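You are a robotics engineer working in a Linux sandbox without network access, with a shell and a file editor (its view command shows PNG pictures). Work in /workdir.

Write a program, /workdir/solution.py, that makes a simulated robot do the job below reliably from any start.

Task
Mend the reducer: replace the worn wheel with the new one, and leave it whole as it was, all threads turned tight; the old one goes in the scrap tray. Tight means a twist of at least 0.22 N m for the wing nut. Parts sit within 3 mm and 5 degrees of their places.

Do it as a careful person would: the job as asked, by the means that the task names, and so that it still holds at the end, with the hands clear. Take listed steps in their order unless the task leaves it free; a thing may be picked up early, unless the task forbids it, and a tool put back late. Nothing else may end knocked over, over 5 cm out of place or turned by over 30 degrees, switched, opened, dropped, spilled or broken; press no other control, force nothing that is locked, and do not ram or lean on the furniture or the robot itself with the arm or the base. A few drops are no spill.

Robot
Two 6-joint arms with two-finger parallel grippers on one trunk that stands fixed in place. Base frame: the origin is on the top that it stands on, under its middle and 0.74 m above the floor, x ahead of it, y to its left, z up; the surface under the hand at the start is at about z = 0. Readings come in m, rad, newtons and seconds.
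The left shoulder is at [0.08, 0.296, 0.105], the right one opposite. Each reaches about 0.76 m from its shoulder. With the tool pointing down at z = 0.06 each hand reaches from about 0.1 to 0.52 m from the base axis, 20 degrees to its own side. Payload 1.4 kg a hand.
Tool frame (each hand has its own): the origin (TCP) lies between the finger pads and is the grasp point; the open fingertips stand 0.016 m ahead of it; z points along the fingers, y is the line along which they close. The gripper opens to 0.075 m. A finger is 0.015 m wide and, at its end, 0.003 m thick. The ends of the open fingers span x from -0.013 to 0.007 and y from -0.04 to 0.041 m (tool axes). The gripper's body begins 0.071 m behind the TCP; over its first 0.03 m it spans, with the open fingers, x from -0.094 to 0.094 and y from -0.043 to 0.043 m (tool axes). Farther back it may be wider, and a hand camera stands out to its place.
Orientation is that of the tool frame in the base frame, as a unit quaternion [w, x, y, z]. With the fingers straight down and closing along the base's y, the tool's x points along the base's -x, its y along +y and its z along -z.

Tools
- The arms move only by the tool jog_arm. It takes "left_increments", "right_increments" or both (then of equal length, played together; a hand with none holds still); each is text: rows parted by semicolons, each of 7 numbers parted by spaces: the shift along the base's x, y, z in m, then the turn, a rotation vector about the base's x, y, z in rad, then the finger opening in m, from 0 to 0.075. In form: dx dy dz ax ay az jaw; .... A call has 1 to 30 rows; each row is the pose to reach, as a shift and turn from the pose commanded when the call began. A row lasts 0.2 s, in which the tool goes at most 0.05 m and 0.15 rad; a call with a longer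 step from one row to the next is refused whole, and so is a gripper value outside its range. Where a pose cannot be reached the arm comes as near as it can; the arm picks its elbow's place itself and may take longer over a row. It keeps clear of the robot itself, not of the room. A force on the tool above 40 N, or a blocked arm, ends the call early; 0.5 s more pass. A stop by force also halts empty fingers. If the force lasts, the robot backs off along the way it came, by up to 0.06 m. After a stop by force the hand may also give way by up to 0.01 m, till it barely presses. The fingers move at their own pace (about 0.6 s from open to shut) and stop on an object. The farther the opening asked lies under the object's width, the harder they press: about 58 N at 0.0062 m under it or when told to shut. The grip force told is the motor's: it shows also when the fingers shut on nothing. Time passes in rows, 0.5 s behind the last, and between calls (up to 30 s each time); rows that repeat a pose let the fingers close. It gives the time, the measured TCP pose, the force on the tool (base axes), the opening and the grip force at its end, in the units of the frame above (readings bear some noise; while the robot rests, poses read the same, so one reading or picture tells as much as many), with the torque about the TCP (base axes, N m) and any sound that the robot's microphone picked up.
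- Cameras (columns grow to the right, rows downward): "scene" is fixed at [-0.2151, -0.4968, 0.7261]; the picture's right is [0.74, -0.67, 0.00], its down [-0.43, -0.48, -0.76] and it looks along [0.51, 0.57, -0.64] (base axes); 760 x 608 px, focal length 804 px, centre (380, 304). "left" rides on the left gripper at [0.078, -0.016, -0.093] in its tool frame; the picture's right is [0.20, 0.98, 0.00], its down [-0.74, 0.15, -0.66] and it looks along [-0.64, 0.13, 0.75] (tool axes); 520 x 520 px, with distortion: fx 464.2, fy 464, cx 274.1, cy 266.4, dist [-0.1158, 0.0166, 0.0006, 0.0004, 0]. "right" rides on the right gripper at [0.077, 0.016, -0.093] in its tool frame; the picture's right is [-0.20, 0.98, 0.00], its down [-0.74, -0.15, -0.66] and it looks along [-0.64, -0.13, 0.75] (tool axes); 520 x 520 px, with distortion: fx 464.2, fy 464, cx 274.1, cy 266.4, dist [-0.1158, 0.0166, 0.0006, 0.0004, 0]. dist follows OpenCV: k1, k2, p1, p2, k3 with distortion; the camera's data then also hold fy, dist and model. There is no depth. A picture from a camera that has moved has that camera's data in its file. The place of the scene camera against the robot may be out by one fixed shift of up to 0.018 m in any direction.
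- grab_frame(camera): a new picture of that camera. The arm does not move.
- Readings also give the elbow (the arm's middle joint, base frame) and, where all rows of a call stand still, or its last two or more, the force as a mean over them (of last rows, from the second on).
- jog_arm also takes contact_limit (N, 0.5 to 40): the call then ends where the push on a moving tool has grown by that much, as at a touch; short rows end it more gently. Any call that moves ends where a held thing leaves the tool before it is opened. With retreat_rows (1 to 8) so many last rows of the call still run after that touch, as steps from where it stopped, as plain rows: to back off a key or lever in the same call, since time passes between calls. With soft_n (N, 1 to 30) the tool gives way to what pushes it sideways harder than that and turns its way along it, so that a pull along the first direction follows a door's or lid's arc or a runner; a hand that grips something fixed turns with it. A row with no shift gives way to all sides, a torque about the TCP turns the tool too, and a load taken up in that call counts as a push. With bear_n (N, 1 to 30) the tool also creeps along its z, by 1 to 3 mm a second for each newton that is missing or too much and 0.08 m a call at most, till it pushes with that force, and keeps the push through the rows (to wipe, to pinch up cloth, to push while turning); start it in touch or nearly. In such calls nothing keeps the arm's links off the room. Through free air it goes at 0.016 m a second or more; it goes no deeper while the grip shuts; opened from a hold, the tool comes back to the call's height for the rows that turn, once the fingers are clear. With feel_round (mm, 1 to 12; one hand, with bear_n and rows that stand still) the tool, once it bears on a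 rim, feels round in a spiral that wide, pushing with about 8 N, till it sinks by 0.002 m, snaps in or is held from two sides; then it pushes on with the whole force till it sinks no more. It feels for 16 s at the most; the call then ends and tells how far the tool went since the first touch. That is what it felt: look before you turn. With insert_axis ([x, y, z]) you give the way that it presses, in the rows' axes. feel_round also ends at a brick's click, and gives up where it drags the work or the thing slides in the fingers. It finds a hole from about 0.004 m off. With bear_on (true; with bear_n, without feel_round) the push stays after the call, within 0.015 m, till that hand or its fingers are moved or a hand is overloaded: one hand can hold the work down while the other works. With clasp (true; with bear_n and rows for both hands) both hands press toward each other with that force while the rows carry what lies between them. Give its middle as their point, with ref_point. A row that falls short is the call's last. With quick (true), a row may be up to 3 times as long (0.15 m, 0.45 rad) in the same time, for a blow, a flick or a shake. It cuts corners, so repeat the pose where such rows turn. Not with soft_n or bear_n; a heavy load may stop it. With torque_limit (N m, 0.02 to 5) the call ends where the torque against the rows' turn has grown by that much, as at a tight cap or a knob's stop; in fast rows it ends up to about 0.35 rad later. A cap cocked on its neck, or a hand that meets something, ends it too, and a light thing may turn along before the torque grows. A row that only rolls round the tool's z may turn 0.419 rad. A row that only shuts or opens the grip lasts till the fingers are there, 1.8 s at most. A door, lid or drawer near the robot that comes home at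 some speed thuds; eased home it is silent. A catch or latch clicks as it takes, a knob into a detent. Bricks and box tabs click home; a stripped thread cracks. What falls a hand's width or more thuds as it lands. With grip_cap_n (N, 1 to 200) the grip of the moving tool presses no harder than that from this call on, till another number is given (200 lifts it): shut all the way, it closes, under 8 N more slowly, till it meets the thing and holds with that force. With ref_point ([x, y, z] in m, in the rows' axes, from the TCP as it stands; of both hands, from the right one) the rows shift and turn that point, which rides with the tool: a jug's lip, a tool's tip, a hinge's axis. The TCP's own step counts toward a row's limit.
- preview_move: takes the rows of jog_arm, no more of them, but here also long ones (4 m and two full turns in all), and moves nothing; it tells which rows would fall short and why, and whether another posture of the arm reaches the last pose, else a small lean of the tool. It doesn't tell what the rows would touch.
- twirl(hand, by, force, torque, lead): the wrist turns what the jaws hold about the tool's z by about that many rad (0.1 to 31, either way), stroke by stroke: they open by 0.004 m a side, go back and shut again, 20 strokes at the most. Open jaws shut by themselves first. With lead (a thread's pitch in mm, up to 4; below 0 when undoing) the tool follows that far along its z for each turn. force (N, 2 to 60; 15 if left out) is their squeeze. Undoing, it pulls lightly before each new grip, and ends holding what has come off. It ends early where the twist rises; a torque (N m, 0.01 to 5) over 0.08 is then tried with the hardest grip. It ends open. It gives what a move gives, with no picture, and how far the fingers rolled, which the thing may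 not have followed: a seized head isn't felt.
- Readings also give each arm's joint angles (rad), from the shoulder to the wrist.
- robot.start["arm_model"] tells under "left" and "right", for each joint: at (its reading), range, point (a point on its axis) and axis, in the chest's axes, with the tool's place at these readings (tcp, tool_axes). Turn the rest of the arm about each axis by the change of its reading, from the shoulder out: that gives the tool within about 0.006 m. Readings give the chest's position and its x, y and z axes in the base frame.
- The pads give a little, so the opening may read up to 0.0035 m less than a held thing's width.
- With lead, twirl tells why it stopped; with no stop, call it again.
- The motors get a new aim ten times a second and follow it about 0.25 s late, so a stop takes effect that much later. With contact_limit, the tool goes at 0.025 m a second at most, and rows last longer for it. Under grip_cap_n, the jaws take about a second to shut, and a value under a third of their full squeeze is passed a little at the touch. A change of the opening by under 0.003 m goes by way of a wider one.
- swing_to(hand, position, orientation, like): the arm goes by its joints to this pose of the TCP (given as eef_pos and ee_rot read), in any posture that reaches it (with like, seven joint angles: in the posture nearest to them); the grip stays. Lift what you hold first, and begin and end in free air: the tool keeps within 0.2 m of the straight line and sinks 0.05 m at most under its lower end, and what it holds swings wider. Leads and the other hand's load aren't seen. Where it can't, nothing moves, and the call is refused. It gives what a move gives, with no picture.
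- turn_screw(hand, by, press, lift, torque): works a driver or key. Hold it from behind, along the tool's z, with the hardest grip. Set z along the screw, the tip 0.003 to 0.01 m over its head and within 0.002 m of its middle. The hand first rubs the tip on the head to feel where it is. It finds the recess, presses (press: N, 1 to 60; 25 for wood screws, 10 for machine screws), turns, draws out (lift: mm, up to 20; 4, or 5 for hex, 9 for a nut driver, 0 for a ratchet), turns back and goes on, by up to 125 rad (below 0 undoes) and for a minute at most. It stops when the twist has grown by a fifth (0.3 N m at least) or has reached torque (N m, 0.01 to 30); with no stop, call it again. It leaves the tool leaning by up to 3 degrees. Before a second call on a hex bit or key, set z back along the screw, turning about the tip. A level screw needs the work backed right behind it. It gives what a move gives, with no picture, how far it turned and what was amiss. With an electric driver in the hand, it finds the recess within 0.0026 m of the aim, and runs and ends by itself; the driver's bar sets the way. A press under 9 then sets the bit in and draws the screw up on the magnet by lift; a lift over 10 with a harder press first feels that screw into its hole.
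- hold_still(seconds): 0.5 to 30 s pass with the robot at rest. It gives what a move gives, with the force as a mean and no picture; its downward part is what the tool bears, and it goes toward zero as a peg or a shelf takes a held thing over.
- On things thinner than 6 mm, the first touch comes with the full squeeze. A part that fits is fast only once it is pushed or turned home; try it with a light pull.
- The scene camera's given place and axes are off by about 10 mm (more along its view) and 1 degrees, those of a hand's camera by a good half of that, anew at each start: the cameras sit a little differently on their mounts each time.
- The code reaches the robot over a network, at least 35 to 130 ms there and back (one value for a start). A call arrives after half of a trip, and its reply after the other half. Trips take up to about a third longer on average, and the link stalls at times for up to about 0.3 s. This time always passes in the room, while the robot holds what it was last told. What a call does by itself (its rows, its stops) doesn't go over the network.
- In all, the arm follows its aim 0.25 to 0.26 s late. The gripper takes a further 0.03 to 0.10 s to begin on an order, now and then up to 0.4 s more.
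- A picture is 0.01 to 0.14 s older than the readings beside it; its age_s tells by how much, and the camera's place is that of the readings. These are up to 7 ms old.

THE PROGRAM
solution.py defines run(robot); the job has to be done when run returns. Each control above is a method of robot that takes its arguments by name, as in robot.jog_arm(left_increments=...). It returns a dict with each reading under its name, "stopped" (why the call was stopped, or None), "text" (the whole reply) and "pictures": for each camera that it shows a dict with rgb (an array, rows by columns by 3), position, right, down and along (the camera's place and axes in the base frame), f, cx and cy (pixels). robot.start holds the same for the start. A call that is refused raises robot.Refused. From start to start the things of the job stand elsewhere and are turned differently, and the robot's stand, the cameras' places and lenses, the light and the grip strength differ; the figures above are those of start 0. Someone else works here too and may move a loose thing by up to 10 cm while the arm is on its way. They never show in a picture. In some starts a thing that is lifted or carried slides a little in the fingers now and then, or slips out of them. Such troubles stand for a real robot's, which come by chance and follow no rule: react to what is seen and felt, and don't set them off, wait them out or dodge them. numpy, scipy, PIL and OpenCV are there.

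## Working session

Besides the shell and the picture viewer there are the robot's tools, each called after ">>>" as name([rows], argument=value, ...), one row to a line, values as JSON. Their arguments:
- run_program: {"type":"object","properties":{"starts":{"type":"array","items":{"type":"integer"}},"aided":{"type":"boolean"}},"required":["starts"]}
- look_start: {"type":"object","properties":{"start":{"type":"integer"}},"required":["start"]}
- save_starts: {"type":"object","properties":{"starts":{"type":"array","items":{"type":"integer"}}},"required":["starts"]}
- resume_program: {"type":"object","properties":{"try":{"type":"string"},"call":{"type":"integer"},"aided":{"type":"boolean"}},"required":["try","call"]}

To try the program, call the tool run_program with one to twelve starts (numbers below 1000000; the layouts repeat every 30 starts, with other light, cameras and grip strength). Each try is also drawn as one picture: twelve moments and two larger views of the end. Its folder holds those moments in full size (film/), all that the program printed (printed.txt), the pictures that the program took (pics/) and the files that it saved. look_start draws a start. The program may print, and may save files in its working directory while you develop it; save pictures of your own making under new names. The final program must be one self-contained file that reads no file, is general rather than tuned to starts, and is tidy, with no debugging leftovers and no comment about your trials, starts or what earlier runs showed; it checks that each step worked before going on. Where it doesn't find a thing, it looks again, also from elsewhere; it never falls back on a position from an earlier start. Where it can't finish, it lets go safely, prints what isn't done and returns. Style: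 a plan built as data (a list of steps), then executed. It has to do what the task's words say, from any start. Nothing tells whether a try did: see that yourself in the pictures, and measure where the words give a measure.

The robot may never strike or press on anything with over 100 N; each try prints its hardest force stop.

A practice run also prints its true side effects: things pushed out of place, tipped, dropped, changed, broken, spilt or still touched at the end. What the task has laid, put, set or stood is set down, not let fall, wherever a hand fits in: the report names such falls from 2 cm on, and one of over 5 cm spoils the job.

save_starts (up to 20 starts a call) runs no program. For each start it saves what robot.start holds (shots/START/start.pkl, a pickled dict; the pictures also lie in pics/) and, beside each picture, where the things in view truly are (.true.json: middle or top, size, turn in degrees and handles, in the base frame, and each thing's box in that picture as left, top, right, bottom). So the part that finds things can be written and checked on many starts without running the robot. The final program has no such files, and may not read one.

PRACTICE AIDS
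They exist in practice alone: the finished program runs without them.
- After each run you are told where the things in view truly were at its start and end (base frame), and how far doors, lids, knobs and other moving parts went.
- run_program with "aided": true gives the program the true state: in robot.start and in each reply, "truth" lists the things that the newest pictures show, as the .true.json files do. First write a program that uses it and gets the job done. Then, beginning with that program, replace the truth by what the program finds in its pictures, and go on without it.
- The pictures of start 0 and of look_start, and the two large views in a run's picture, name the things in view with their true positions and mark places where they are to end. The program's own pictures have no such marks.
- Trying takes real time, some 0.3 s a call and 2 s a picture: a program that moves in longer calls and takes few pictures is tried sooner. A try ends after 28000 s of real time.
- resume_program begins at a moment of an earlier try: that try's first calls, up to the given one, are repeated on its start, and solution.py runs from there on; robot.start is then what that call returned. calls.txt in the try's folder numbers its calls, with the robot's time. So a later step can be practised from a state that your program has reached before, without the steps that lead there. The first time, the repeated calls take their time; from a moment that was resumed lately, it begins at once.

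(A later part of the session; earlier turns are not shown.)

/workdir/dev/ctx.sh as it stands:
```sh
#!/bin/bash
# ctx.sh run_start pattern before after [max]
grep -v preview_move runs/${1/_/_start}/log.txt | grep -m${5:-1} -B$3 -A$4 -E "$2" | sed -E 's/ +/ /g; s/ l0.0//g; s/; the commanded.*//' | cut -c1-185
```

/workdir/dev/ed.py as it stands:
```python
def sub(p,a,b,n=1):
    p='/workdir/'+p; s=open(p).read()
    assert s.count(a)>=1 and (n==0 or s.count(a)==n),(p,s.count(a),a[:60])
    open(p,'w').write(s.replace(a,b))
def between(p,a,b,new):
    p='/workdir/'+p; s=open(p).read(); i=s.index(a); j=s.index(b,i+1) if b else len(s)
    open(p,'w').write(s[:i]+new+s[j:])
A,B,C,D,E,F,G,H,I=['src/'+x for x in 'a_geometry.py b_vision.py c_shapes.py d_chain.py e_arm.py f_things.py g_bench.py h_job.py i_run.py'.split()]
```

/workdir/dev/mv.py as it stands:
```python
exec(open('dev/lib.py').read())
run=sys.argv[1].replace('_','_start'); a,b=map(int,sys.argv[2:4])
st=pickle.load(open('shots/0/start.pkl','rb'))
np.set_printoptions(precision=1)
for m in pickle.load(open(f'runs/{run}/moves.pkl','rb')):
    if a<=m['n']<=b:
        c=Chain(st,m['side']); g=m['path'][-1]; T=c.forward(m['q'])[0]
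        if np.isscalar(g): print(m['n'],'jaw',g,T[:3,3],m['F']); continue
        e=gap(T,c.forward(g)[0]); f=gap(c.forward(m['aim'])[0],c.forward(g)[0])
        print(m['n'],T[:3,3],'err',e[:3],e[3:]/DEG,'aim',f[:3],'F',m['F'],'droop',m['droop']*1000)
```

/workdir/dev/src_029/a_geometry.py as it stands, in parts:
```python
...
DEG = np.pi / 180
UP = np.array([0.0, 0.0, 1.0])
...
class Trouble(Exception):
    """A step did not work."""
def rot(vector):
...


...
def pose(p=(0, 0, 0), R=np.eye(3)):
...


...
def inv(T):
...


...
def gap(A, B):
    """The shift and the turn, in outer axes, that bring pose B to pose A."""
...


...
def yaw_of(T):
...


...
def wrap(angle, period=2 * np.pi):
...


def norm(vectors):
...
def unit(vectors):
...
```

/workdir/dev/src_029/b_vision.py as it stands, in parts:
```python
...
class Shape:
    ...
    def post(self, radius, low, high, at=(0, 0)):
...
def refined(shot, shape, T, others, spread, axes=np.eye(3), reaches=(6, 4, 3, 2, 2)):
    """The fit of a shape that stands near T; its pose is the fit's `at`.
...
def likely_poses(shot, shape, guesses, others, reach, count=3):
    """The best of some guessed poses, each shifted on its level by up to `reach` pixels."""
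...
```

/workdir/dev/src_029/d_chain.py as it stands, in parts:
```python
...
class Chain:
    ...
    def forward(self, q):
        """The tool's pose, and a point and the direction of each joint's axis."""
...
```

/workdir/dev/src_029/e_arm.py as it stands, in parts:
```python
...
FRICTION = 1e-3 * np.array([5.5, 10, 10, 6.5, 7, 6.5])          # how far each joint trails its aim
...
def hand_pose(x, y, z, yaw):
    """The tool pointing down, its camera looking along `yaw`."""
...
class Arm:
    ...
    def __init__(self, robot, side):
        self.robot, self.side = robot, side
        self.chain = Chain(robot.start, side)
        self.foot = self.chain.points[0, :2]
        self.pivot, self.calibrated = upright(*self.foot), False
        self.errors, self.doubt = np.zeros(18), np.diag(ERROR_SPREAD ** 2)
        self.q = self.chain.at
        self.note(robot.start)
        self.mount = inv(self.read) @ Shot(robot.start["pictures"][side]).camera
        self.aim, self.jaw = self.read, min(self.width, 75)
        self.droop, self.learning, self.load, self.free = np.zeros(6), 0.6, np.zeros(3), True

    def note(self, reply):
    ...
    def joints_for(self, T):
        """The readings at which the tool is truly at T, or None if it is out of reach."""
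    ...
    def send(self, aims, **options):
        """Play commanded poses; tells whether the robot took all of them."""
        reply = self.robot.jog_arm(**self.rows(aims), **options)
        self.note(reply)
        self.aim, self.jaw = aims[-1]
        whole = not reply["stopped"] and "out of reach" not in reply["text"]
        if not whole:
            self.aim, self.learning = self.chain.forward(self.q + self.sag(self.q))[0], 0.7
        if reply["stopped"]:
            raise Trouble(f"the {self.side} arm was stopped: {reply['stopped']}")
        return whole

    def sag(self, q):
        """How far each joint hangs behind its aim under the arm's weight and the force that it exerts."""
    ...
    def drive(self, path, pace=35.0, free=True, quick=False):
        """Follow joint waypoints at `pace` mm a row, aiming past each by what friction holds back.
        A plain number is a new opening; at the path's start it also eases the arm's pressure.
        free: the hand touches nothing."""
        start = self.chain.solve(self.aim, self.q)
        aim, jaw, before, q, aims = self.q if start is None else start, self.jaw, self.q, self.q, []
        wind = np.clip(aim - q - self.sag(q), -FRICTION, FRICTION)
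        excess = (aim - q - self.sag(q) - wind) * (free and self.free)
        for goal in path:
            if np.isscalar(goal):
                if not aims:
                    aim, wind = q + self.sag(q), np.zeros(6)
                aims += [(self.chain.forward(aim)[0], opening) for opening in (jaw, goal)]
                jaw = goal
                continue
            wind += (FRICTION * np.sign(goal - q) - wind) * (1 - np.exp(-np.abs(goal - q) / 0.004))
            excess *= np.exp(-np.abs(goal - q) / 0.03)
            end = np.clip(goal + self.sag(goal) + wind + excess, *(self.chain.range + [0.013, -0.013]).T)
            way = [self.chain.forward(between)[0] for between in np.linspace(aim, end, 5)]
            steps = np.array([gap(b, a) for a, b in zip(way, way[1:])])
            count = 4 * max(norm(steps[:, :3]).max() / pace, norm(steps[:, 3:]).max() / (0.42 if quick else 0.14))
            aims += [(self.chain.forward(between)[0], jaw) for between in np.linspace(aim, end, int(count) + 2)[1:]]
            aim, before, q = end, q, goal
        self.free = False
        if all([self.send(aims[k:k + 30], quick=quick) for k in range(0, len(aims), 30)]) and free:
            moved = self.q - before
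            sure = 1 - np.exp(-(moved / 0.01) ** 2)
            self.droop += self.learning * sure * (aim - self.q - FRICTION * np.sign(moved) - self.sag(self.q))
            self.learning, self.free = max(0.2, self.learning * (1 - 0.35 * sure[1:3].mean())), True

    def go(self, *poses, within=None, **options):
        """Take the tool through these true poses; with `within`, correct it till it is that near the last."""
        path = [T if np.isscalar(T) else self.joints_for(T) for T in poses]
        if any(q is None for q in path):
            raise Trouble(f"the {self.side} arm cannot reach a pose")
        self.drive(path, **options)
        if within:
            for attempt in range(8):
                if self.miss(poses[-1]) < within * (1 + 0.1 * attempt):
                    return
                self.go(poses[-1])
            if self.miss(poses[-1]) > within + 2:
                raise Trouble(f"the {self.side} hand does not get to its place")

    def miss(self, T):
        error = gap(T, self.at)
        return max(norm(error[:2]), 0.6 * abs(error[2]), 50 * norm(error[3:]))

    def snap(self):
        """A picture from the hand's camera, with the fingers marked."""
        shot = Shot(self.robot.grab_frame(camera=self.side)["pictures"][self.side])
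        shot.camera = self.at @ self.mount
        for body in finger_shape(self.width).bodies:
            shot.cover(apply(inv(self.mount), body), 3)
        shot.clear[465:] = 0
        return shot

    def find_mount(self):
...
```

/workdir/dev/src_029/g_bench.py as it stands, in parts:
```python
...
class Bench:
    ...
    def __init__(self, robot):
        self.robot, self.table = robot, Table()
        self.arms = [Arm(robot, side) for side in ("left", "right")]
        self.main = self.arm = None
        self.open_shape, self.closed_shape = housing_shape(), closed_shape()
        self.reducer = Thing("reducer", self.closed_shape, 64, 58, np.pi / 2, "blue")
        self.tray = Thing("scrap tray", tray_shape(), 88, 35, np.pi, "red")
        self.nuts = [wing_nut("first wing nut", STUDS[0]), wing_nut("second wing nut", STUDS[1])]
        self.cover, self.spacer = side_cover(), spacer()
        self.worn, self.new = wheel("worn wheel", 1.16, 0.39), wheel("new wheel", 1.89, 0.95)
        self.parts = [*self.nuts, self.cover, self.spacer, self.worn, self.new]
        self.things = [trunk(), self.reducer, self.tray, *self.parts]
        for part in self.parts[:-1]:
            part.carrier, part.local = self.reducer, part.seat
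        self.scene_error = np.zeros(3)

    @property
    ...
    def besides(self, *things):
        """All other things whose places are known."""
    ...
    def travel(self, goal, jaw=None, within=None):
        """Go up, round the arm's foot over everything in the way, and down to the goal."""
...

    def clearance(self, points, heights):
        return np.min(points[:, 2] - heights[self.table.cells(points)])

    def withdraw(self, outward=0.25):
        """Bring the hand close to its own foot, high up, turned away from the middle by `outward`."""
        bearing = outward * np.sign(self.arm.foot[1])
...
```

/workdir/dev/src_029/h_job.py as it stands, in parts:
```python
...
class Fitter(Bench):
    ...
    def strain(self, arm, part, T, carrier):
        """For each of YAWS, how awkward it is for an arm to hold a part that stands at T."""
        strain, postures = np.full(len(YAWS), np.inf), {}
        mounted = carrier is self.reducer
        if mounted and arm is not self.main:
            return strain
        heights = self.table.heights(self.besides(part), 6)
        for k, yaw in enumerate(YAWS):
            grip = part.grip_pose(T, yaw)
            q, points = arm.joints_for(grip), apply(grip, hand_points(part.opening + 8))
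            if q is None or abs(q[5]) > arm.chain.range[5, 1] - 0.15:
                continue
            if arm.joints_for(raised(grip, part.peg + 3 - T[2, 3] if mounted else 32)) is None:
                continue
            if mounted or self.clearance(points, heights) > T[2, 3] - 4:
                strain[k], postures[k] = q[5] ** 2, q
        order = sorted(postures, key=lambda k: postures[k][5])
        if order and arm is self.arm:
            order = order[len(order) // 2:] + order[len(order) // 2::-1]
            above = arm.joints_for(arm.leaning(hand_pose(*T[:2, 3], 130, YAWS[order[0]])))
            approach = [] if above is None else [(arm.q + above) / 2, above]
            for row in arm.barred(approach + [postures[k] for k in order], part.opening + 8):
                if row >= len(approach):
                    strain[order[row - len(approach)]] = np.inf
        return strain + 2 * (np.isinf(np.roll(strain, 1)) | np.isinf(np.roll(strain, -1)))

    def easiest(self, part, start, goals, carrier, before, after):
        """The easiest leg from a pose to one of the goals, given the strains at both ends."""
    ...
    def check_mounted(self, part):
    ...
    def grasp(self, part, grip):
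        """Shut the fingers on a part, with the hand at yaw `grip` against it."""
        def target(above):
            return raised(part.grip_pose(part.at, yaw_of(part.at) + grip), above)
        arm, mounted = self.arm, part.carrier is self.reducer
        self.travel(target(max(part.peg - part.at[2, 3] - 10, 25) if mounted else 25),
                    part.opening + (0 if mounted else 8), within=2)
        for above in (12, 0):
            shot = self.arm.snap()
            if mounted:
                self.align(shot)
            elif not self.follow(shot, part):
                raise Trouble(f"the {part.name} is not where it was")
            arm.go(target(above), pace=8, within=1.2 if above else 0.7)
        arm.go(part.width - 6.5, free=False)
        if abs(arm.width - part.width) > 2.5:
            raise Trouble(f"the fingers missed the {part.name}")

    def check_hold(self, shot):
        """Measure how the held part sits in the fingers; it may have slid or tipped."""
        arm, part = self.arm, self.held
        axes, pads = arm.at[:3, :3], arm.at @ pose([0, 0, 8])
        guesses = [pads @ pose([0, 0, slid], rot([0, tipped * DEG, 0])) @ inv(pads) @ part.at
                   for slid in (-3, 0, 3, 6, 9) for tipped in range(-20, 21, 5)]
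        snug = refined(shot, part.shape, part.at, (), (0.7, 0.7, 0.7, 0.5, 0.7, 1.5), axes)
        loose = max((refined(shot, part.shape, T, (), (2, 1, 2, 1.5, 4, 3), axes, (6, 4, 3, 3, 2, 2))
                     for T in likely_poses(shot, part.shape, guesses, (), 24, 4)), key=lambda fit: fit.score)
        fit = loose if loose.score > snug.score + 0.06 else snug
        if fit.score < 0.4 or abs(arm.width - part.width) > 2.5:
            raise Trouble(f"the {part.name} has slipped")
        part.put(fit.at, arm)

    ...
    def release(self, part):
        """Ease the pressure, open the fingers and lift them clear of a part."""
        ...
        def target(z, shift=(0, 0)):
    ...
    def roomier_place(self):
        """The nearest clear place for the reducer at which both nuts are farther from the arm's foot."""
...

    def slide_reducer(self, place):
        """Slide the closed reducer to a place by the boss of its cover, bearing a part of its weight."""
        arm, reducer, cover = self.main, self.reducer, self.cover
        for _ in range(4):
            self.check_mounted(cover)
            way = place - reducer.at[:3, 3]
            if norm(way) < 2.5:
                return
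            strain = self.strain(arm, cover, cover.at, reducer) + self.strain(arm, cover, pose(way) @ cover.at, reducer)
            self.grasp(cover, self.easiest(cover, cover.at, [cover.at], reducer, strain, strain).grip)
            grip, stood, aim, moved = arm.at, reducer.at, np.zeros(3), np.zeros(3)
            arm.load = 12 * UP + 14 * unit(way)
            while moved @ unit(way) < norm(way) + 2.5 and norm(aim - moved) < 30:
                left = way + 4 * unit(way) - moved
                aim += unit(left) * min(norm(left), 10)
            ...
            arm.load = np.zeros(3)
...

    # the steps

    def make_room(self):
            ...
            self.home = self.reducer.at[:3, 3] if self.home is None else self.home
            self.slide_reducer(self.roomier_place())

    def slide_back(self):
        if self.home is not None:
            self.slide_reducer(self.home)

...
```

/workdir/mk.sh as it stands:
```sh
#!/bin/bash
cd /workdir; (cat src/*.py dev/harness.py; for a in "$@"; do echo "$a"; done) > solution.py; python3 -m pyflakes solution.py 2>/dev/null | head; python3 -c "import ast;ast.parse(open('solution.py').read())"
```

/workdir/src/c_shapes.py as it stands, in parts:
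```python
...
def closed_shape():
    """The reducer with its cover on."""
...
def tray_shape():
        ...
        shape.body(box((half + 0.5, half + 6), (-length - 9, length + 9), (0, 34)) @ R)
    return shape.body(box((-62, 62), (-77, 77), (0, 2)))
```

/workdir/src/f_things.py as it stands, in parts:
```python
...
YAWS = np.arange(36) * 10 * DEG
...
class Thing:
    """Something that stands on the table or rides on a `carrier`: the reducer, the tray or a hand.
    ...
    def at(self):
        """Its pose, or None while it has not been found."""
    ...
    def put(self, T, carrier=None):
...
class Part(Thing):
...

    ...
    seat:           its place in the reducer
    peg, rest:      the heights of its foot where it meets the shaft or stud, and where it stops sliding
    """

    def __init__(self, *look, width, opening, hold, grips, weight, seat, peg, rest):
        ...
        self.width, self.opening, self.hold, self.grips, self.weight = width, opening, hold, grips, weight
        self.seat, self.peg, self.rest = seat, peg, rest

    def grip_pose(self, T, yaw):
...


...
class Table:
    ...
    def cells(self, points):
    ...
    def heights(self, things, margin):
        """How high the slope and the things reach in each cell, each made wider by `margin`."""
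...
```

View /workdir/pics/a.png

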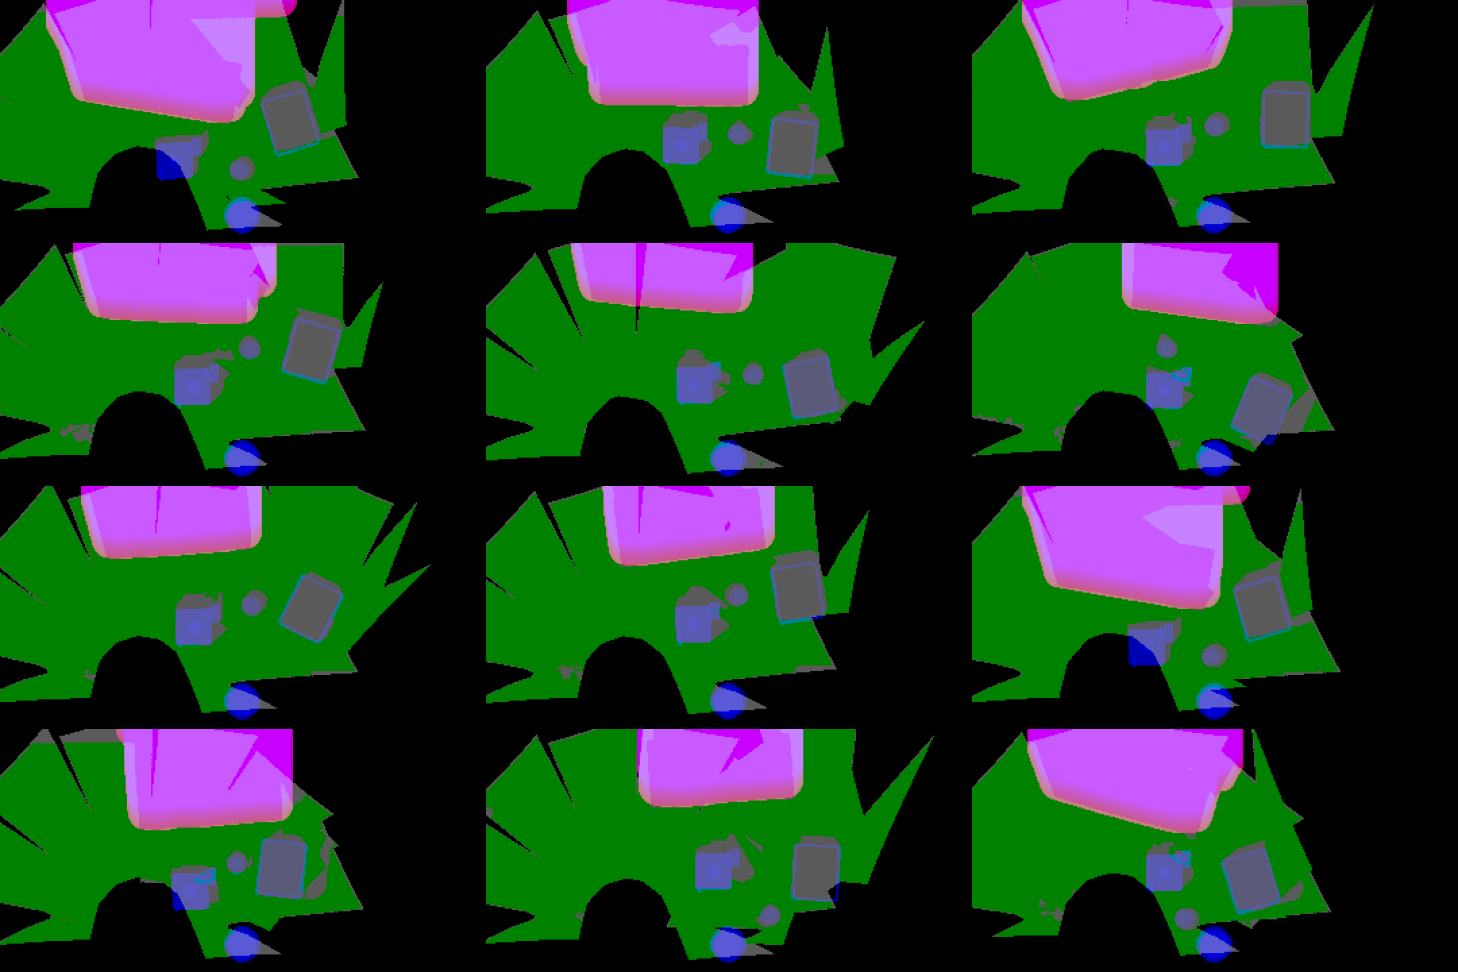

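```bash
cd /workdir && cat > /tmp/e.py <<'E'
exec(open('dev/ed.py').read())
sub(C,"(-77, 77), (0, 2)))","(-77, 77), (0, 4)))")
# arm: re-sync and early stop
sub(E,"        self.droop, self.learning, self.load, self.free = np.zeros(6), 0.6, np.zeros(3), True\n",
"        self.droop, self.learning, self.load = np.zeros(6), 0.6, np.zeros(3)\n        self.free = self.aim_known = True\n")
sub(E,"            self.aim, self.learning = self.chain.forward(self.q + self.sag(self.q))[0], 0.7\n","            self.aim, self.aim_known = self.chain.forward(self.q + self.sag(self.q))[0], False\n")
between(E,"        self.free = False\n        if all([self.send","    def miss(self",'''        self.free = False
        whole = all([self.send(aims[k:k + 30], quick=quick) for k in range(0, len(aims), 30)])
        if whole and free:
            self.learn(aim, self.q - before)
        return whole

    def learn(self, aim, moved):
        """After a move through free air, correct the droop; or the aim, if the robot had changed it."""
        surprise = (1 - np.exp(-(moved / 0.01) ** 2)) * (aim - self.q - FRICTION * np.sign(moved) - self.sag(self.q))
        if self.aim_known:
            self.droop = self.droop + self.learning * surprise
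            self.learning = max(0.2, self.learning * (0.65 + 0.35 * np.exp(-(moved[1:3] / 0.01) ** 2).mean()))
        else:
            self.aim, self.learning = self.chain.forward(aim - surprise)[0], 0.6
        self.free = self.aim_known = True

    def go(self, *poses, within=None, **options):
        """Take the tool through these true poses; tells whether the robot took all of them.
        With `within`, correct it till it is that near the last."""
        path, droop = [T if np.isscalar(T) else self.joints_for(T) for T in poses], self.droop
        if any(q is None for q in path):
            raise Trouble(f"the {self.side} arm cannot reach a pose")
        whole = self.drive(path, **options)
        if within:
            for attempt in range(8):
                if not within * (1 + 0.1 * attempt) < self.miss(poses[-1]) < (within + 4 if attempt > 1 else np.inf):
                    break
                self.go(poses[-1])
            if self.miss(poses[-1]) > within + 2:
                self.droop, self.learning = droop, 0.7
                raise Trouble(f"the {self.side} hand does not get to its place")
        return whole

''')
# parts remember the grips that failed
sub(F,"        self.seat, self.peg, self.rest = seat, peg, rest\n","        self.seat, self.peg, self.rest, self.failed = seat, peg, rest, []\n")
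sub(F,'''and where it stops sliding
''','''and where it stops sliding
    failed:         the hand's yaws in the grips that have failed since the last good one
''')
sub(G,"        self.scene_error = np.zeros(3)\n",'''        self.whole = Thing("whole reducer", closed_shape(), 64, 80, np.pi / 2, "blue")
        self.whole.carrier, self.whole.local = self.reducer, np.eye(4)
        for nut in self.nuts:
            self.whole.shape.post(nut.radius, 0, 80, nut.seat[:2, 3])
        self.scene_error = np.zeros(3)
''')
sub(G,'''    def clearance(self, points, heights):
        return np.min(points[:, 2] - heights[self.table.cells(points)])
''','''    def clearance(self, points, heights):
        """How far these points are above whatever stands under them."""
        under = heights[self.table.cells(points)]
        return np.min(points[:, 2] - under, where=under > 0, initial=np.inf)
''')
sub(H,"        heights = self.table.heights(self.besides(part), 6)\n","        heights = self.table.heights([self.whole, *self.besides(part)], 6)\n")
sub(H,'''            if mounted or self.clearance(points, heights) > T[2, 3] - 4:
                strain[k], postures[k] = q[5] ** 2, q
''','''            squeeze = 0 if mounted else max(0, 6 - self.clearance(points, heights))
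            if squeeze < 10:
                strain[k], postures[k] = q[5] ** 2 + 0.4 * squeeze + 5 * np.sum(np.abs(wrap(part.failed - yaw)) < 0.3), q
''')
sub(H,'''        arm, mounted = self.arm, part.carrier is self.reducer
        self.travel(target(max(''','''        arm, mounted = self.arm, part.carrier is self.reducer
        part.failed.append(yaw_of(target(0)))
        self.travel(target(max(''')
sub(H,'''            raise Trouble(f"the fingers missed the {part.name}")
''','''            raise Trouble(f"the fingers missed the {part.name}")
        part.failed.clear()
''')
between(H,'    def check_hold(self, shot)',"        if fit.score < 0.4 or abs(arm.width",'''    def check_hold(self, shot):
        """Measure how the held part sits in the fingers; it may have slid down or tipped."""
        def merit(fit):
            return fit.score - 0.04 * abs((inv(pads) @ fit.at @ inv(part.at) @ pads)[0, 3])
        arm, part = self.arm, self.held
        axes, pads = arm.at[:3, :3], arm.at @ pose([0, 0, 8])
        guesses = [pads @ pose([0, 0, slid], rot([0, tipped * DEG, 0])) @ inv(pads) @ part.at
                   for slid in (-3, 0, 3, 6, 9) for tipped in range(-20, 21, 5)]
        snug = refined(shot, part.shape, part.at, (), (0.7, 0.7, 0.7, 0.5, 0.7, 1.5), axes)
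        loose = max((refined(shot, part.shape, T, (), (1.2, 1, 2, 1.5, 4, 3), axes, (6, 4, 3, 3, 2, 2))
                     for T in likely_poses(shot, part.shape, guesses, (), 24, 5)), key=merit)
        fit = loose if merit(loose) > merit(snug) + 0.06 else snug
''')
between(H,"    def slide_reducer(self","    # the steps",'''    def slide_reducer(self, place, slack):
        """Slide the closed reducer to within `slack` of a place, by the boss of its cover
        and bearing a part of its weight."""
        arm, reducer, cover = self.main, self.reducer, self.cover
        for _ in range(4):
            self.check_mounted(cover)
            way = place - reducer.at[:3, 3]
            if norm(way) < slack:
                return
            strain = sum(self.strain(arm, cover, pose(share * way) @ cover.at, reducer) for share in (0, 1))
            self.grasp(cover, self.easiest(cover, cover.at, [cover.at], reducer, strain, strain).grip)
            grip, stood, aim, moved, going = arm.at, reducer.at, np.zeros(3), np.zeros(3), True
            arm.load = 12 * UP + 14 * unit(way)
            while going and moved @ unit(way) < norm(way) + 2.5 and norm(aim - moved) < 30:
                left = way + 4 * unit(way) - moved
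                aim += unit(left) * min(norm(left), 10)
                going = arm.go(pose(aim) @ grip, pace=3, free=False)
                moved = gap(arm.at, grip)[:3] * [1, 1, 0]
                reducer.put(pose(moved - 3 * unit(way)) @ stood)
            arm.load = np.zeros(3)
            arm.go(reducer.at @ inv(stood) @ grip, pace=8, free=False)
            self.release(cover)
            if not going:
                cover.failed.append(yaw_of(grip))
        raise Trouble("the reducer does not slide")

''')
sub(H,"self.slide_reducer(self.roomier_place())","self.slide_reducer(self.roomier_place(), 4)")
sub(H,"            self.slide_reducer(self.home)","            self.slide_reducer(self.home, 12)")
E
python3 /tmp/e.py; python3 - <<'E'
exec(open('/workdir/dev/lib.py').read())
print(yaw_of(hand_pose(0,0,0,0.7)), np.sum(np.abs(wrap([] - YAWS[3]))<0.3))
E
```

```text
0.7 0
```

```bash
cd /workdir && cat > /tmp/e.py <<'E'
exec(open('dev/ed.py').read())
sub(G,'self.whole = Thing("whole reducer"','self.bulk = Thing("reducer with its nuts"')
sub(G,'self.whole.','self.bulk.',0)
sub(H,'[self.whole, ','[self.bulk, ')
E
python3 /tmp/e.py; ./mk.sh
```

```text
(no output)
```

>>> run_program(starts=[156,161,153,140,142,143,144,146,147,149,154,155], aided=true)

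```text
start 156: the program ran to its end; ended at 820 s after 572 calls; force stops 0; side effects: none; picture: runs/030_start156/film.png
truly, at the start (base frame, m): keyed shaft middle [0.22, 0.05, 0.047], turned -180.0 degrees; new wheel middle [0.092, -0.121, 0.016], turned 174.0 degrees; side cover middle [0.22, 0.05, 0.061], turned -90.0 degrees; wing nut middle [0.18, 0.09, 0.069], turned -90.0 degrees; wing nut middle [0.26, 0.01, 0.069], turned -90.0 degrees; scrap tray top [0.221, -0.252, 0.004], turned -92.0 degrees; scrap tray middle [0.221, -0.252, 0.018], turned -92.0 degrees; leaflet middle [0.518, 0.033, 0.133], turned -85.0 degrees; reducer housing middle [0.227, 0.04, 0.036], turned -90.0 degrees
truly, at the end (base frame, m): keyed shaft middle [0.22, 0.05, 0.047], turned -180.0 degrees; side cover middle [0.22, 0.05, 0.061], turned -90.0 degrees; wing nut middle [0.18, 0.09, 0.069], turned 74.0 degrees; wing nut middle [0.26, 0.01, 0.069], turned 91.0 degrees; worn wheel middle [0.22, -0.255, 0.02], turned 67.0 degrees; scrap tray top [0.221, -0.252, 0.004], turned -92.0 degrees; scrap tray middle [0.221, -0.252, 0.018], turned -92.0 degrees; reducer housing middle [0.227, 0.04, 0.036], turned -90.0 degrees; leaflet middle [0.518, 0.033, 0.133], turned -85.0 degrees
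end: call 572, 820 s (real 1606)

start 161: the program ran to its end; ended at 545 s after 372 calls; force stops 0; side effects: none; picture: runs/030_start161/film.png
truly, at the start (base frame, m): keyed shaft middle [0.17, 0.2, 0.047], turned -180.0 degrees; new wheel middle [0.141, 0.01, 0.016], turned -69.0 degrees; side cover middle [0.17, 0.2, 0.061], turned -90.0 degrees; wing nut middle [0.13, 0.24, 0.069], turned -90.0 degrees; wing nut middle [0.21, 0.16, 0.069], turned -90.0 degrees; scrap tray top [0.289, -0.135, 0.004], turned -74.0 degrees; leaflet middle [0.406, 0.234, 0.133], turned -100.0 degrees; reducer housing middle [0.177, 0.19, 0.036], turned -90.0 degrees; scrap tray middle [0.289, -0.135, 0.018], turned -74.0 degrees
truly, at the end (base frame, m): keyed shaft middle [0.166, 0.184, 0.047], turned -172.0 degrees; new wheel middle [0.141, 0.01, 0.016], turned -69.0 degrees; side cover middle [0.166, 0.184, 0.061], turned -82.0 degrees; wing nut middle [0.121, 0.218, 0.069], turned -82.0 degrees; wing nut middle [0.211, 0.15, 0.069], turned -82.0 degrees; leaflet middle [0.406, 0.234, 0.133], turned -100.0 degrees; reducer housing middle [0.174, 0.176, 0.036], turned -82.0 degrees; scrap tray middle [0.289, -0.135, 0.018], turned -74.0 degrees
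make room to turn the wing nuts: the reducer does not slide
make room to turn the wing nuts: the reducer does not slide
make room to turn the wing nuts: the reducer does not slide
make room to turn the wing nuts: the reducer does not slide
make room to turn the wing nuts: the reducer does not slide
GAVE UP
end: call 372, 545 s (real 1396)

start 153: the program ran to its end; ended at 557 s after 397 calls; force stops 0; side effects: none; picture: runs/030_start153/film.png
truly, at the start (base frame, m): keyed shaft middle [0.17, 0.15, 0.047], turned -180.0 degrees; new wheel middle [0.247, 0.01, 0.016], turned 159.0 degrees; side cover middle [0.17, 0.15, 0.061], turned -90.0 degrees; wing nut middle [0.13, 0.19, 0.069], turned -90.0 degrees; wing nut middle [0.21, 0.11, 0.069], turned -90.0 degrees; scrap tray top [0.225, -0.121, 0.004], turned -98.0 degrees; reducer housing middle [0.177, 0.14, 0.036], turned -90.0 degrees; leaflet middle [0.456, 0.088, 0.133], turned -87.0 degrees; scrap tray middle [0.225, -0.121, 0.018], turned -98.0 degrees
truly, at the end (base frame, m): keyed shaft middle [0.185, 0.155, 0.047], turned 171.0 degrees; side cover middle [0.185, 0.155, 0.061], turned -99.0 degrees; wing nut middle [0.152, 0.201, 0.069], turned -99.0 degrees; wing nut middle [0.218, 0.109, 0.069], turned -99.0 degrees; scrap tray top [0.225, -0.121, 0.004], turned -98.0 degrees; reducer housing middle [0.19, 0.145, 0.036], turned -99.0 degrees; scrap tray middle [0.225, -0.121, 0.018], turned -98.0 degrees; leaflet middle [0.456, 0.088, 0.133], turned -87.0 degrees
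make room to turn the wing nuts: the reducer does not slide
make room to turn the wing nuts: the reducer does not slide
make room to turn the wing nuts: the reducer does not slide
make room to turn the wing nuts: the reducer does not slide
make room to turn the wing nuts: the reducer does not slide
GAVE UP
end: call 397, 557 s (real 1397)

start 140: the program ran to its end; ended at 848 s after 593 calls; force stops 0; side effects: none; picture: runs/030_start140/film.png
truly, at the start (base frame, m): keyed shaft middle [0.22, 0.1, 0.047], turned -180.0 degrees; new wheel middle [0.251, -0.071, 0.016], turned -124.0 degrees; side cover middle [0.22, 0.1, 0.061], turned -90.0 degrees; wing nut middle [0.18, 0.14, 0.069], turned -90.0 degrees; wing nut middle [0.26, 0.06, 0.069], turned -90.0 degrees; scrap tray top [0.216, -0.239, 0.004], turned -78.0 degrees; leaflet middle [0.542, 0.185, 0.133], turned -94.0 degrees; scrap tray middle [0.216, -0.239, 0.018], turned -78.0 degrees; reducer housing middle [0.227, 0.09, 0.036], turned -90.0 degrees
truly, at the end (base frame, m): keyed shaft middle [0.22, 0.1, 0.047], turned 180.0 degrees; side cover middle [0.22, 0.1, 0.061], turned -90.0 degrees; wing nut middle [0.26, 0.06, 0.069], turned -97.0 degrees; worn wheel middle [0.219, -0.241, 0.02], turned 71.0 degrees; scrap tray top [0.216, -0.239, 0.004], turned -78.0 degrees; scrap tray middle [0.216, -0.239, 0.018], turned -78.0 degrees; reducer housing middle [0.227, 0.09, 0.036], turned -90.0 degrees; leaflet middle [0.542, 0.185, 0.133], turned -94.0 degrees
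end: call 593, 848 s (real 1554)

start 142: the program ran to its end; ended at 711 s after 485 calls; force stops 0; side effects: none; picture: runs/030_start142/film.png
truly, at the start (base frame, m): keyed shaft middle [0.22, 0.05, 0.047], turned -180.0 degrees; new wheel middle [0.277, -0.136, 0.016], turned 131.0 degrees; side cover middle [0.22, 0.05, 0.061], turned -90.0 degrees; wing nut middle [0.18, 0.09, 0.069], turned -90.0 degrees; wing nut middle [0.26, 0.01, 0.069], turned -90.0 degrees; scrap tray top [0.235, -0.31, 0.004], turned -59.0 degrees; leaflet middle [0.496, 0.15, 0.133], turned -84.0 degrees; scrap tray middle [0.235, -0.31, 0.018], turned -59.0 degrees; reducer housing middle [0.227, 0.04, 0.036], turned -90.0 degrees
truly, at the end (base frame, m): keyed shaft middle [0.22, 0.05, 0.047], turned -180.0 degrees; new wheel middle [0.277, -0.136, 0.016], turned 131.0 degrees; steel spacer middle [0.22, 0.05, 0.056], turned -90.0 degrees; side cover middle [0.256, 0.134, 0.041], turned -91.0 degrees; wing nut middle [0.228, 0.179, 0.011], turned 160.0 degrees; wing nut middle [0.315, 0.165, 0.011], turned 138.0 degrees; worn wheel middle [0.22, 0.05, 0.034], turned -180.0 degrees; scrap tray top [0.235, -0.31, 0.004], turned -59.0 degrees; scrap tray middle [0.235, -0.31, 0.018], turned -59.0 degrees; reducer housing middle [0.227, 0.041, 0.036], turned -90.0 degrees; leaflet middle [0.496, 0.15, 0.133], turned -84.0 degrees
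take off the cover: the left arm was stopped: stopped in row 11 (left hand): the held thing left the tool; the commanded pose is now the measured one
take off the cover: the cover is not to be seen
take off the cover: the cover is not to be seen
take off the cover: the cover is not to be seen
take off the cover: the cover is not to be seen
GAVE UP
end: call 485, 711 s (real 1232)

start 143: the program ran to its end; ended at 823 s after 570 calls; force stops 0; side effects: none; picture: runs/030_start143/film.png
truly, at the start (base frame, m): keyed shaft middle [0.22, 0.05, 0.047], turned -180.0 degrees; new wheel middle [0.063, 0.155, 0.016], turned 44.0 degrees; side cover middle [0.22, 0.05, 0.061], turned -90.0 degrees; wing nut middle [0.18, 0.09, 0.069], turned -90.0 degrees; wing nut middle [0.26, 0.01, 0.069], turned -90.0 degrees; scrap tray middle [0.254, -0.185, 0.018], turned 46.0 degrees; leaflet middle [0.551, 0.084, 0.133], turned -92.0 degrees; reducer housing middle [0.227, 0.04, 0.036], turned -90.0 degrees
truly, at the end (base frame, m): keyed shaft middle [0.22, 0.05, 0.047], turned 180.0 degrees; side cover middle [0.22, 0.05, 0.061], turned -90.0 degrees; wing nut middle [0.18, 0.09, 0.069], turned 77.0 degrees; wing nut middle [0.26, 0.01, 0.069], turned -97.0 degrees; worn wheel middle [0.251, -0.186, 0.02], turned 116.0 degrees; scrap tray middle [0.254, -0.185, 0.018], turned 46.0 degrees; reducer housing middle [0.227, 0.04, 0.036], turned -90.0 degrees; leaflet middle [0.551, 0.084, 0.133], turned -92.0 degrees
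fit the spacer: the spacer is not where it was
end: call 570, 822 s (real 1643)

start 144: the program ran to its end; ended at 567 s after 402 calls; force stops 0; side effects: none; picture: runs/030_start144/film.png
truly, at the start (base frame, m): keyed shaft middle [0.22, 0.15, 0.047], turned -180.0 degrees; new wheel middle [0.141, -0.003, 0.016], turned 110.0 degrees; side cover middle [0.22, 0.15, 0.061], turned -90.0 degrees; wing nut middle [0.18, 0.19, 0.069], turned -90.0 degrees; wing nut middle [0.26, 0.11, 0.069], turned -90.0 degrees; reducer housing middle [0.227, 0.14, 0.036], turned -90.0 degrees; leaflet middle [0.431, 0.116, 0.133], turned -89.0 degrees; scrap tray middle [0.214, -0.205, 0.018], turned -106.0 degrees
truly, at the end (base frame, m): keyed shaft middle [0.22, 0.15, 0.047], turned -180.0 degrees; new wheel middle [0.141, -0.003, 0.016], turned 110.0 degrees; steel spacer middle [0.22, 0.15, 0.056], turned -90.0 degrees; side cover middle [0.256, 0.241, 0.037], turned -90.0 degrees; wing nut middle [0.253, 0.29, 0.011], turned 0.0 degrees; wing nut middle [0.102, 0.092, 0.011], turned 99.0 degrees; worn wheel middle [0.22, 0.15, 0.034], turned -180.0 degrees; scrap tray middle [0.214, -0.205, 0.018], turned -106.0 degrees; reducer housing middle [0.227, 0.141, 0.036], turned -90.0 degrees; leaflet middle [0.431, 0.116, 0.133], turned -89.0 degrees
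take off the cover: the left arm was stopped: stopped in row 2 (left hand): the held thing left the tool; the commanded pose is now the measured one
take off the cover: the left arm was stopped: stopped in row 10 (left hand): the held thing left the tool; the commanded pose is now the measured one
take off the cover: the cover is not to be seen
take off the cover: the cover is not to be seen
take off the cover: the cover is not to be seen
GAVE UP
end: call 402, 567 s (real 1046)

start 146: the program ran to its end; ended at 771 s after 514 calls; force stops 0; side effects: none; picture: runs/030_start146/film.png
truly, at the start (base frame, m): keyed shaft middle [0.22, 0.15, 0.047], turned -180.0 degrees; new wheel middle [0.201, -0.011, 0.016], turned -89.0 degrees; side cover middle [0.22, 0.15, 0.061], turned -90.0 degrees; wing nut middle [0.18, 0.19, 0.069], turned -90.0 degrees; wing nut middle [0.26, 0.11, 0.069], turned -90.0 degrees; scrap tray top [0.259, -0.21, 0.004], turned -63.0 degrees; scrap tray middle [0.259, -0.21, 0.018], turned -63.0 degrees; reducer housing middle [0.227, 0.14, 0.036], turned -90.0 degrees; leaflet middle [0.483, 0.147, 0.133], turned -80.0 degrees
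truly, at the end (base frame, m): keyed shaft middle [0.22, 0.15, 0.047], turned 180.0 degrees; side cover middle [0.219, 0.15, 0.061], turned -90.0 degrees; wing nut middle [0.18, 0.19, 0.069], turned 92.0 degrees; wing nut middle [0.26, 0.11, 0.069], turned -94.0 degrees; worn wheel middle [0.257, -0.212, 0.02], turned 77.0 degrees; scrap tray top [0.259, -0.21, 0.004], turned -63.0 degrees; scrap tray middle [0.259, -0.21, 0.018], turned -63.0 degrees; reducer housing middle [0.227, 0.14, 0.036], turned -90.0 degrees; leaflet middle [0.483, 0.147, 0.133], turned -80.0 degrees
end: call 514, 771 s (real 1494)

start 147: the program ran to its end; ended at 772 s after 539 calls; force stops 0; side effects: none; picture: runs/030_start147/film.png
truly, at the start (base frame, m): keyed shaft middle [0.22, 0.15, 0.047], turned -180.0 degrees; new wheel middle [0.19, 0.298, 0.016], turned 60.0 degrees; side cover middle [0.22, 0.15, 0.061], turned -90.0 degrees; wing nut middle [0.18, 0.19, 0.069], turned -90.0 degrees; wing nut middle [0.26, 0.11, 0.069], turned -90.0 degrees; scrap tray top [0.311, -0.212, 0.004], turned -53.0 degrees; scrap tray middle [0.311, -0.212, 0.018], turned -53.0 degrees; leaflet middle [0.545, 0.107, 0.133], turned -91.0 degrees; reducer housing middle [0.227, 0.14, 0.036], turned -90.0 degrees
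truly, at the end (base frame, m): keyed shaft middle [0.22, 0.15, 0.047], turned -180.0 degrees; side cover middle [0.22, 0.15, 0.061], turned -90.0 degrees; wing nut middle [0.26, 0.11, 0.069], turned 95.0 degrees; worn wheel middle [0.31, -0.214, 0.02], turned 127.0 degrees; scrap tray top [0.311, -0.212, 0.004], turned -53.0 degrees; scrap tray middle [0.311, -0.212, 0.018], turned -53.0 degrees; reducer housing middle [0.227, 0.14, 0.036], turned -90.0 degrees; leaflet middle [0.545, 0.107, 0.133], turned -91.0 degrees
end: call 539, 772 s (real 1468)

start 149: the program ran to its end; ended at 867 s after 582 calls; force stops 0; side effects: none; picture: runs/030_start149/film.png
truly, at the start (base frame, m): keyed shaft middle [0.22, 0.15, 0.047], turned -180.0 degrees; new wheel middle [0.31, -0.026, 0.016], turned 51.0 degrees; side cover middle [0.22, 0.15, 0.061], turned -90.0 degrees; wing nut middle [0.18, 0.19, 0.069], turned -90.0 degrees; wing nut middle [0.26, 0.11, 0.069], turned -90.0 degrees; scrap tray top [0.357, -0.187, 0.004], turned -61.0 degrees; leaflet middle [0.488, 0.201, 0.133], turned -91.0 degrees; scrap tray middle [0.357, -0.187, 0.018], turned -61.0 degrees; reducer housing middle [0.227, 0.14, 0.036], turned -90.0 degrees
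truly, at the end (base frame, m): keyed shaft middle [0.22, 0.15, 0.047], turned 180.0 degrees; side cover middle [0.22, 0.15, 0.061], turned -90.0 degrees; wing nut middle [0.18, 0.19, 0.069], turned 94.0 degrees; wing nut middle [0.26, 0.11, 0.069], turned -90.0 degrees; worn wheel middle [0.356, -0.189, 0.02], turned 108.0 degrees; scrap tray top [0.357, -0.187, 0.004], turned -61.0 degrees; reducer housing middle [0.227, 0.14, 0.036], turned -90.0 degrees; scrap tray middle [0.357, -0.187, 0.018], turned -61.0 degrees; leaflet middle [0.488, 0.201, 0.133], turned -91.0 degrees
end: call 582, 866 s (real 1623)

start 154: the program ran to its end; ended at 725 s after 495 calls; force stops 0; side effects: none; picture: runs/030_start154/film.png
truly, at the start (base frame, m): keyed shaft middle [0.22, -0.15, 0.047], turned -180.0 degrees; new wheel middle [0.051, -0.132, 0.016], turned -146.0 degrees; side cover middle [0.22, -0.15, 0.061], turned -90.0 degrees; wing nut middle [0.18, -0.11, 0.069], turned -90.0 degrees; wing nut middle [0.26, -0.19, 0.069], turned -90.0 degrees; scrap tray top [0.114, -0.508, 0.004], turned -87.0 degrees; leaflet middle [0.462, -0.235, 0.133], turned -89.0 degrees; reducer housing middle [0.227, -0.16, 0.036], turned -90.0 degrees; scrap tray middle [0.114, -0.508, 0.018], turned -87.0 degrees
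truly, at the end (base frame, m): keyed shaft middle [0.22, -0.15, 0.047], turned -180.0 degrees; side cover middle [0.219, -0.15, 0.061], turned -90.0 degrees; wing nut middle [0.18, -0.11, 0.069], turned 21.0 degrees; wing nut middle [0.26, -0.19, 0.069], turned -10.0 degrees; reducer housing middle [0.227, -0.16, 0.036], turned -90.0 degrees; scrap tray middle [0.114, -0.508, 0.018], turned -87.0 degrees; leaflet middle [0.462, -0.235, 0.133], turned -89.0 degrees
end: call 495, 725 s (real 1492)

start 155: the program ran to its end; ended at 802 s after 557 calls; force stops 0; side effects: none; picture: runs/030_start155/film.png
truly, at the start (base frame, m): keyed shaft middle [0.22, -0.05, 0.047], turned -180.0 degrees; new wheel middle [0.108, 0.109, 0.016], turned 20.0 degrees; side cover middle [0.22, -0.05, 0.061], turned -90.0 degrees; wing nut middle [0.18, -0.01, 0.069], turned -90.0 degrees; wing nut middle [0.26, -0.09, 0.069], turned -90.0 degrees; scrap tray top [0.256, -0.239, 0.004], turned -19.0 degrees; scrap tray middle [0.256, -0.239, 0.018], turned -19.0 degrees; reducer housing middle [0.227, -0.06, 0.036], turned -90.0 degrees; leaflet middle [0.512, -0.098, 0.133], turned -101.0 degrees
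truly, at the end (base frame, m): keyed shaft middle [0.22, -0.05, 0.047], turned 180.0 degrees; new wheel middle [0.22, -0.05, 0.034], turned 180.0 degrees; steel spacer middle [0.22, -0.05, 0.056], turned -90.0 degrees; side cover middle [0.22, -0.05, 0.061], turned -90.0 degrees; wing nut middle [0.18, -0.01, 0.069], turned 30.0 degrees; wing nut middle [0.26, -0.09, 0.069], turned -1.0 degrees; worn wheel middle [0.254, -0.239, 0.02], turned 141.0 degrees; scrap tray top [0.256, -0.239, 0.004], turned -19.0 degrees; scrap tray middle [0.256, -0.239, 0.018], turned -19.0 degrees; reducer housing middle [0.227, -0.059, 0.036], turned -90.0 degrees; leaflet middle [0.512, -0.098, 0.133], turned -101.0 degrees
fit the spacer: no arm can move the spacer
fit the spacer: no arm can move the spacer
end: call 557, 802 s (real 1575)
```

```bash
cd /workdir; dev/ctx.sh 030_153 '===== 4' 0 40 1 | grep -vE "on_peg|travel" | cut -c1-150; python3 dev/mv.py 030_153 40 75 | cut -c1-150
```

```text
[58 73s] ===== 4 make room to turn the wing nuts
[61 80s] sight True sc 0.86 n205 reducer [157.4 154.4 0. ] y1.1 TRUE [170 150 4] y-180.0 l0
[62 80s] stroke_for first wing nut [116.7 193.7 58. ] y1.1
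[62 80s] slide_reducer 4.00 ...
[64 82s] sight True sc 0.84 n202 reducer [157.8 154.7 0. ] y1.2 TRUE [170 150 4] y-180.0 l0
[68 85s] sight True sc 0.88 n197 reducer [157.4 154.5 0. ] y1.1 TRUE [170 150 4] y-180.0 l0
[70 86s] sight True sc 0.87 n197 reducer [156.9 154.1 0. ] y1.0 TRUE [170 150 4] y-180.0 l0
[74 91s] grasp left hand [157.1 154.2 73.9] y-44.1 l0.3 w 37.4 calls 8 cover [156.9 154.1 47.9] y1.1
[80 104s] sight True sc 0.87 n215 reducer [158.7 154.7 0. ] y1.3 TRUE [170 150 4] y-180.0 l0
[85 108s] sight True sc 0.84 n181 reducer [158.7 154.4 0. ] y1.5 TRUE [170 150 4] y-180.0 l0
[87 109s] sight True sc 0.82 n181 reducer [158.1 154.2 0. ] y1.5 TRUE [170 150 4] y-180.0 l0
[92 115s] grasp left hand [157.8 154.1 74. ] y-133.3 l0.1 w 37.4 calls 10 cover [158.1 154.2 48. ] y1.7
[98 129s] sight True sc 0.87 n215 reducer [161.7 155.8 0. ] y0.8 TRUE [172 151 4] y179.0 l0
[103 133s] sight True sc 0.88 n198 reducer [161. 155.4 0. ] y0.3 TRUE [172 151 4] y179.0 l0
[105 134s] sight True sc 0.85 n197 reducer [160.3 154.9 0. ] y0.0 TRUE [172 151 4] y179.0 l0
[108 138s] grasp left hand [159.7 155.2 73.7] y-45.5 l0.2 w 37.4 calls 8 cover [160.3 154.9 48. ] y-0.3
[114 150s] sight True sc 0.87 n214 reducer [161.3 155.4 0. ] y0.2 TRUE [172 151 4] y179.0 l0
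[118 154s] sight True sc 0.85 n180 reducer [160.7 155.2 0. ] y0.2 TRUE [172 151 4] y179.0 l0
[121 156s] sight True sc 0.83 n179 reducer [160.7 155.2 0. ] y0.4 TRUE [172 151 4] y179.0 l0
[123 159s] grasp left hand [160.3 155.3 74.4] y-134.8 l0.1 w 37.4 calls 7 cover [160.7 155.2 48. ] y0.5
[127 171s] !!!! TROUBLE the reducer does not slide
[127 171s] recover ...
[129 173s] recover 
[131 176s] sight True sc 0.85 n216 reducer [164.3 156.6 0. ] y-0.3 TRUE [173 152 4] y177.0 l0
40 [ 229.4 -343.7  145. ] err [-0.3 -0.3  0.1] [-0.3  0.2  0.2] aim [-4.6 -1.  -0.2] F [3.1, -1.0, 2.2] droop [-1.2 -0.   0.  -0.  -1.5 -0. ]
41 jaw 30 [ 229.6 -343.7  144.9] [-0.8, 1.0, -1.1]
43 jaw 55 [ 229.5 -343.7  145. ] [-0.4, 1.3, -1.3]
45 jaw 75 [ 229.6 -343.4  145. ] [-0.2, 0.6, 0.0]
47 [128.3  11.7 143.5] err [ 0.4 -1.   0.5] [ 0.2  0.3 -0.3] aim [-2.4  1.4 -0.6] F [-0.8, -3.5, -2.9] droop [ 0.9  3.5 -3.   0.1 -0.   0. ]
49 [148.   40.2 127.8] err [0.5 0.8 1.1] [ 0.  -0.2  0. ] aim [ 3.6  3.9 -1.8] F [-1.8, -4.5, -1.9] droop [ 0.9  3.3 -0.1 -1.9 -0.3  0. ]
51 [143.2  42.7 116.2] err [-0.1  0.9  0.4] [ 0.2 -0.2 -0.1] aim [ 0.9 -0.3 -3.5] F [0.3, 2.8, 1.5] droop [ 0.8  3.3  0.6 -1.9 -0.6 -0.1]
53 [135.3  43.7 120. ] err [ 0.8 -0.3 -0.4] [-0.1  0.2 -0.4] aim [1.  0.5 2.2] F [-0.6, -2.2, -1.9] droop [ 1.   3.   0.6 -1.9 -0.4 -0.1]
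55 [128.1  44.5 126.9] err [ 0.1 -1.  -3.4] [-0.5  0.  -0.1] aim [-1.9  1.2  3.5] F [0.2, -0.8, -2.0] droop [ 1.   1.8 -7.9 -0.5 -0.5 -0.1]
57 [ 168.8 -140.3  152.7] err [-1.6  2.8  0.8] [ 0.2 -0.   0.1] aim [-0.6 -2.4  1.2] F [0.4, 2.8, 2.2] droop [-6.3  0.5 -3.9 -0.5 -0.4 -6.1]
59 [ 207.5 -361.6  149.1] err [-1.4 -2.5  1.5] [-0.2  0.   0.2] aim [-4.  -1.8  0.3] F [-1.0, 1.3, 0.8] droop [-3.5  0.6 -2.2 -1.1 -0.7 -1.8]
60 [143.6 154.6 122.4] err [-3.7 -1.   0.9] [-0.1  0.2  0. ] aim [-2.  -0.6 -0.5] F [0.2, -0.5, 1.2] droop [-0.6  3.3 -3.6  1.4  2.2 -2.9]
63 [146.8 154.4 120. ] err [ 0.1 -0.3 -1.6] [ 0.1  0.1 -0.2] aim [ 3.  -0.4 -1.9] F [-1.1, 0.6, -0.9] droop [-0.6  3.1 -3.9  1.4  2.2 -2.9]
67 [162.3 137.3 111.1] err [1.6 0.5 0.9] [ 0.2 -0.1  0.1] aim [ 1.3  1.2 -3.8] F [-1.0, 0.4, 0.2] droop [-0.4  2.9 -2.6  0.4  2.1 -2.7]
69 [160.3 137.1  89.5] err [ 0.5  0.6 -0.5] [ 0.3  0.  -0. ] aim [-1.6 -0.1 -3.7] F [0.9, 0.9, 2.2] droop [-0.4  2.4 -2.3  0.   2.1 -2.4]
71 [159.1 133.5  77.3] err [ 0.3 -2.  -0.7] [-0.   0.2  0.3] aim [-2.3 -0.5 -3.6] F [2.1, 0.3, 3.1] droop [-0.6  0.8 -1.5  0.8  2.3 -2.9]
72 [159.4 134.9  77.5] err [ 0.6 -0.7 -0.5] [0.  0.1 0.1] aim [-1.9  3.6 -1.1] F [1.8, -1.0, 1.8] droop [-0.4  0.7 -1.5  0.8  2.3 -2.8]
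73 [158.7 135.7  77.9] err [-0.2 -0.  -0.1] [-0.  -0.1 -0. ] aim [-2.4  4.4 -0.7] F [2.6, -2.2, 1.6] droop [-0.5  0.6 -1.4  0.8  2.2 -2.8]
74 jaw 30.700000000000003 [159.2 135.9  77.7] [-0.1, 0.5, -0.3]
75 [165.6 136.3  78.1] err [-3.6  3.2  0.6] [0.8 0.9 0.4] aim [ 50.  -33.2  15.9] F [-10.3, 5.5, -8.5] droop [-0.5  0.6 -1.4  0.8  2.2 -2.8]
```

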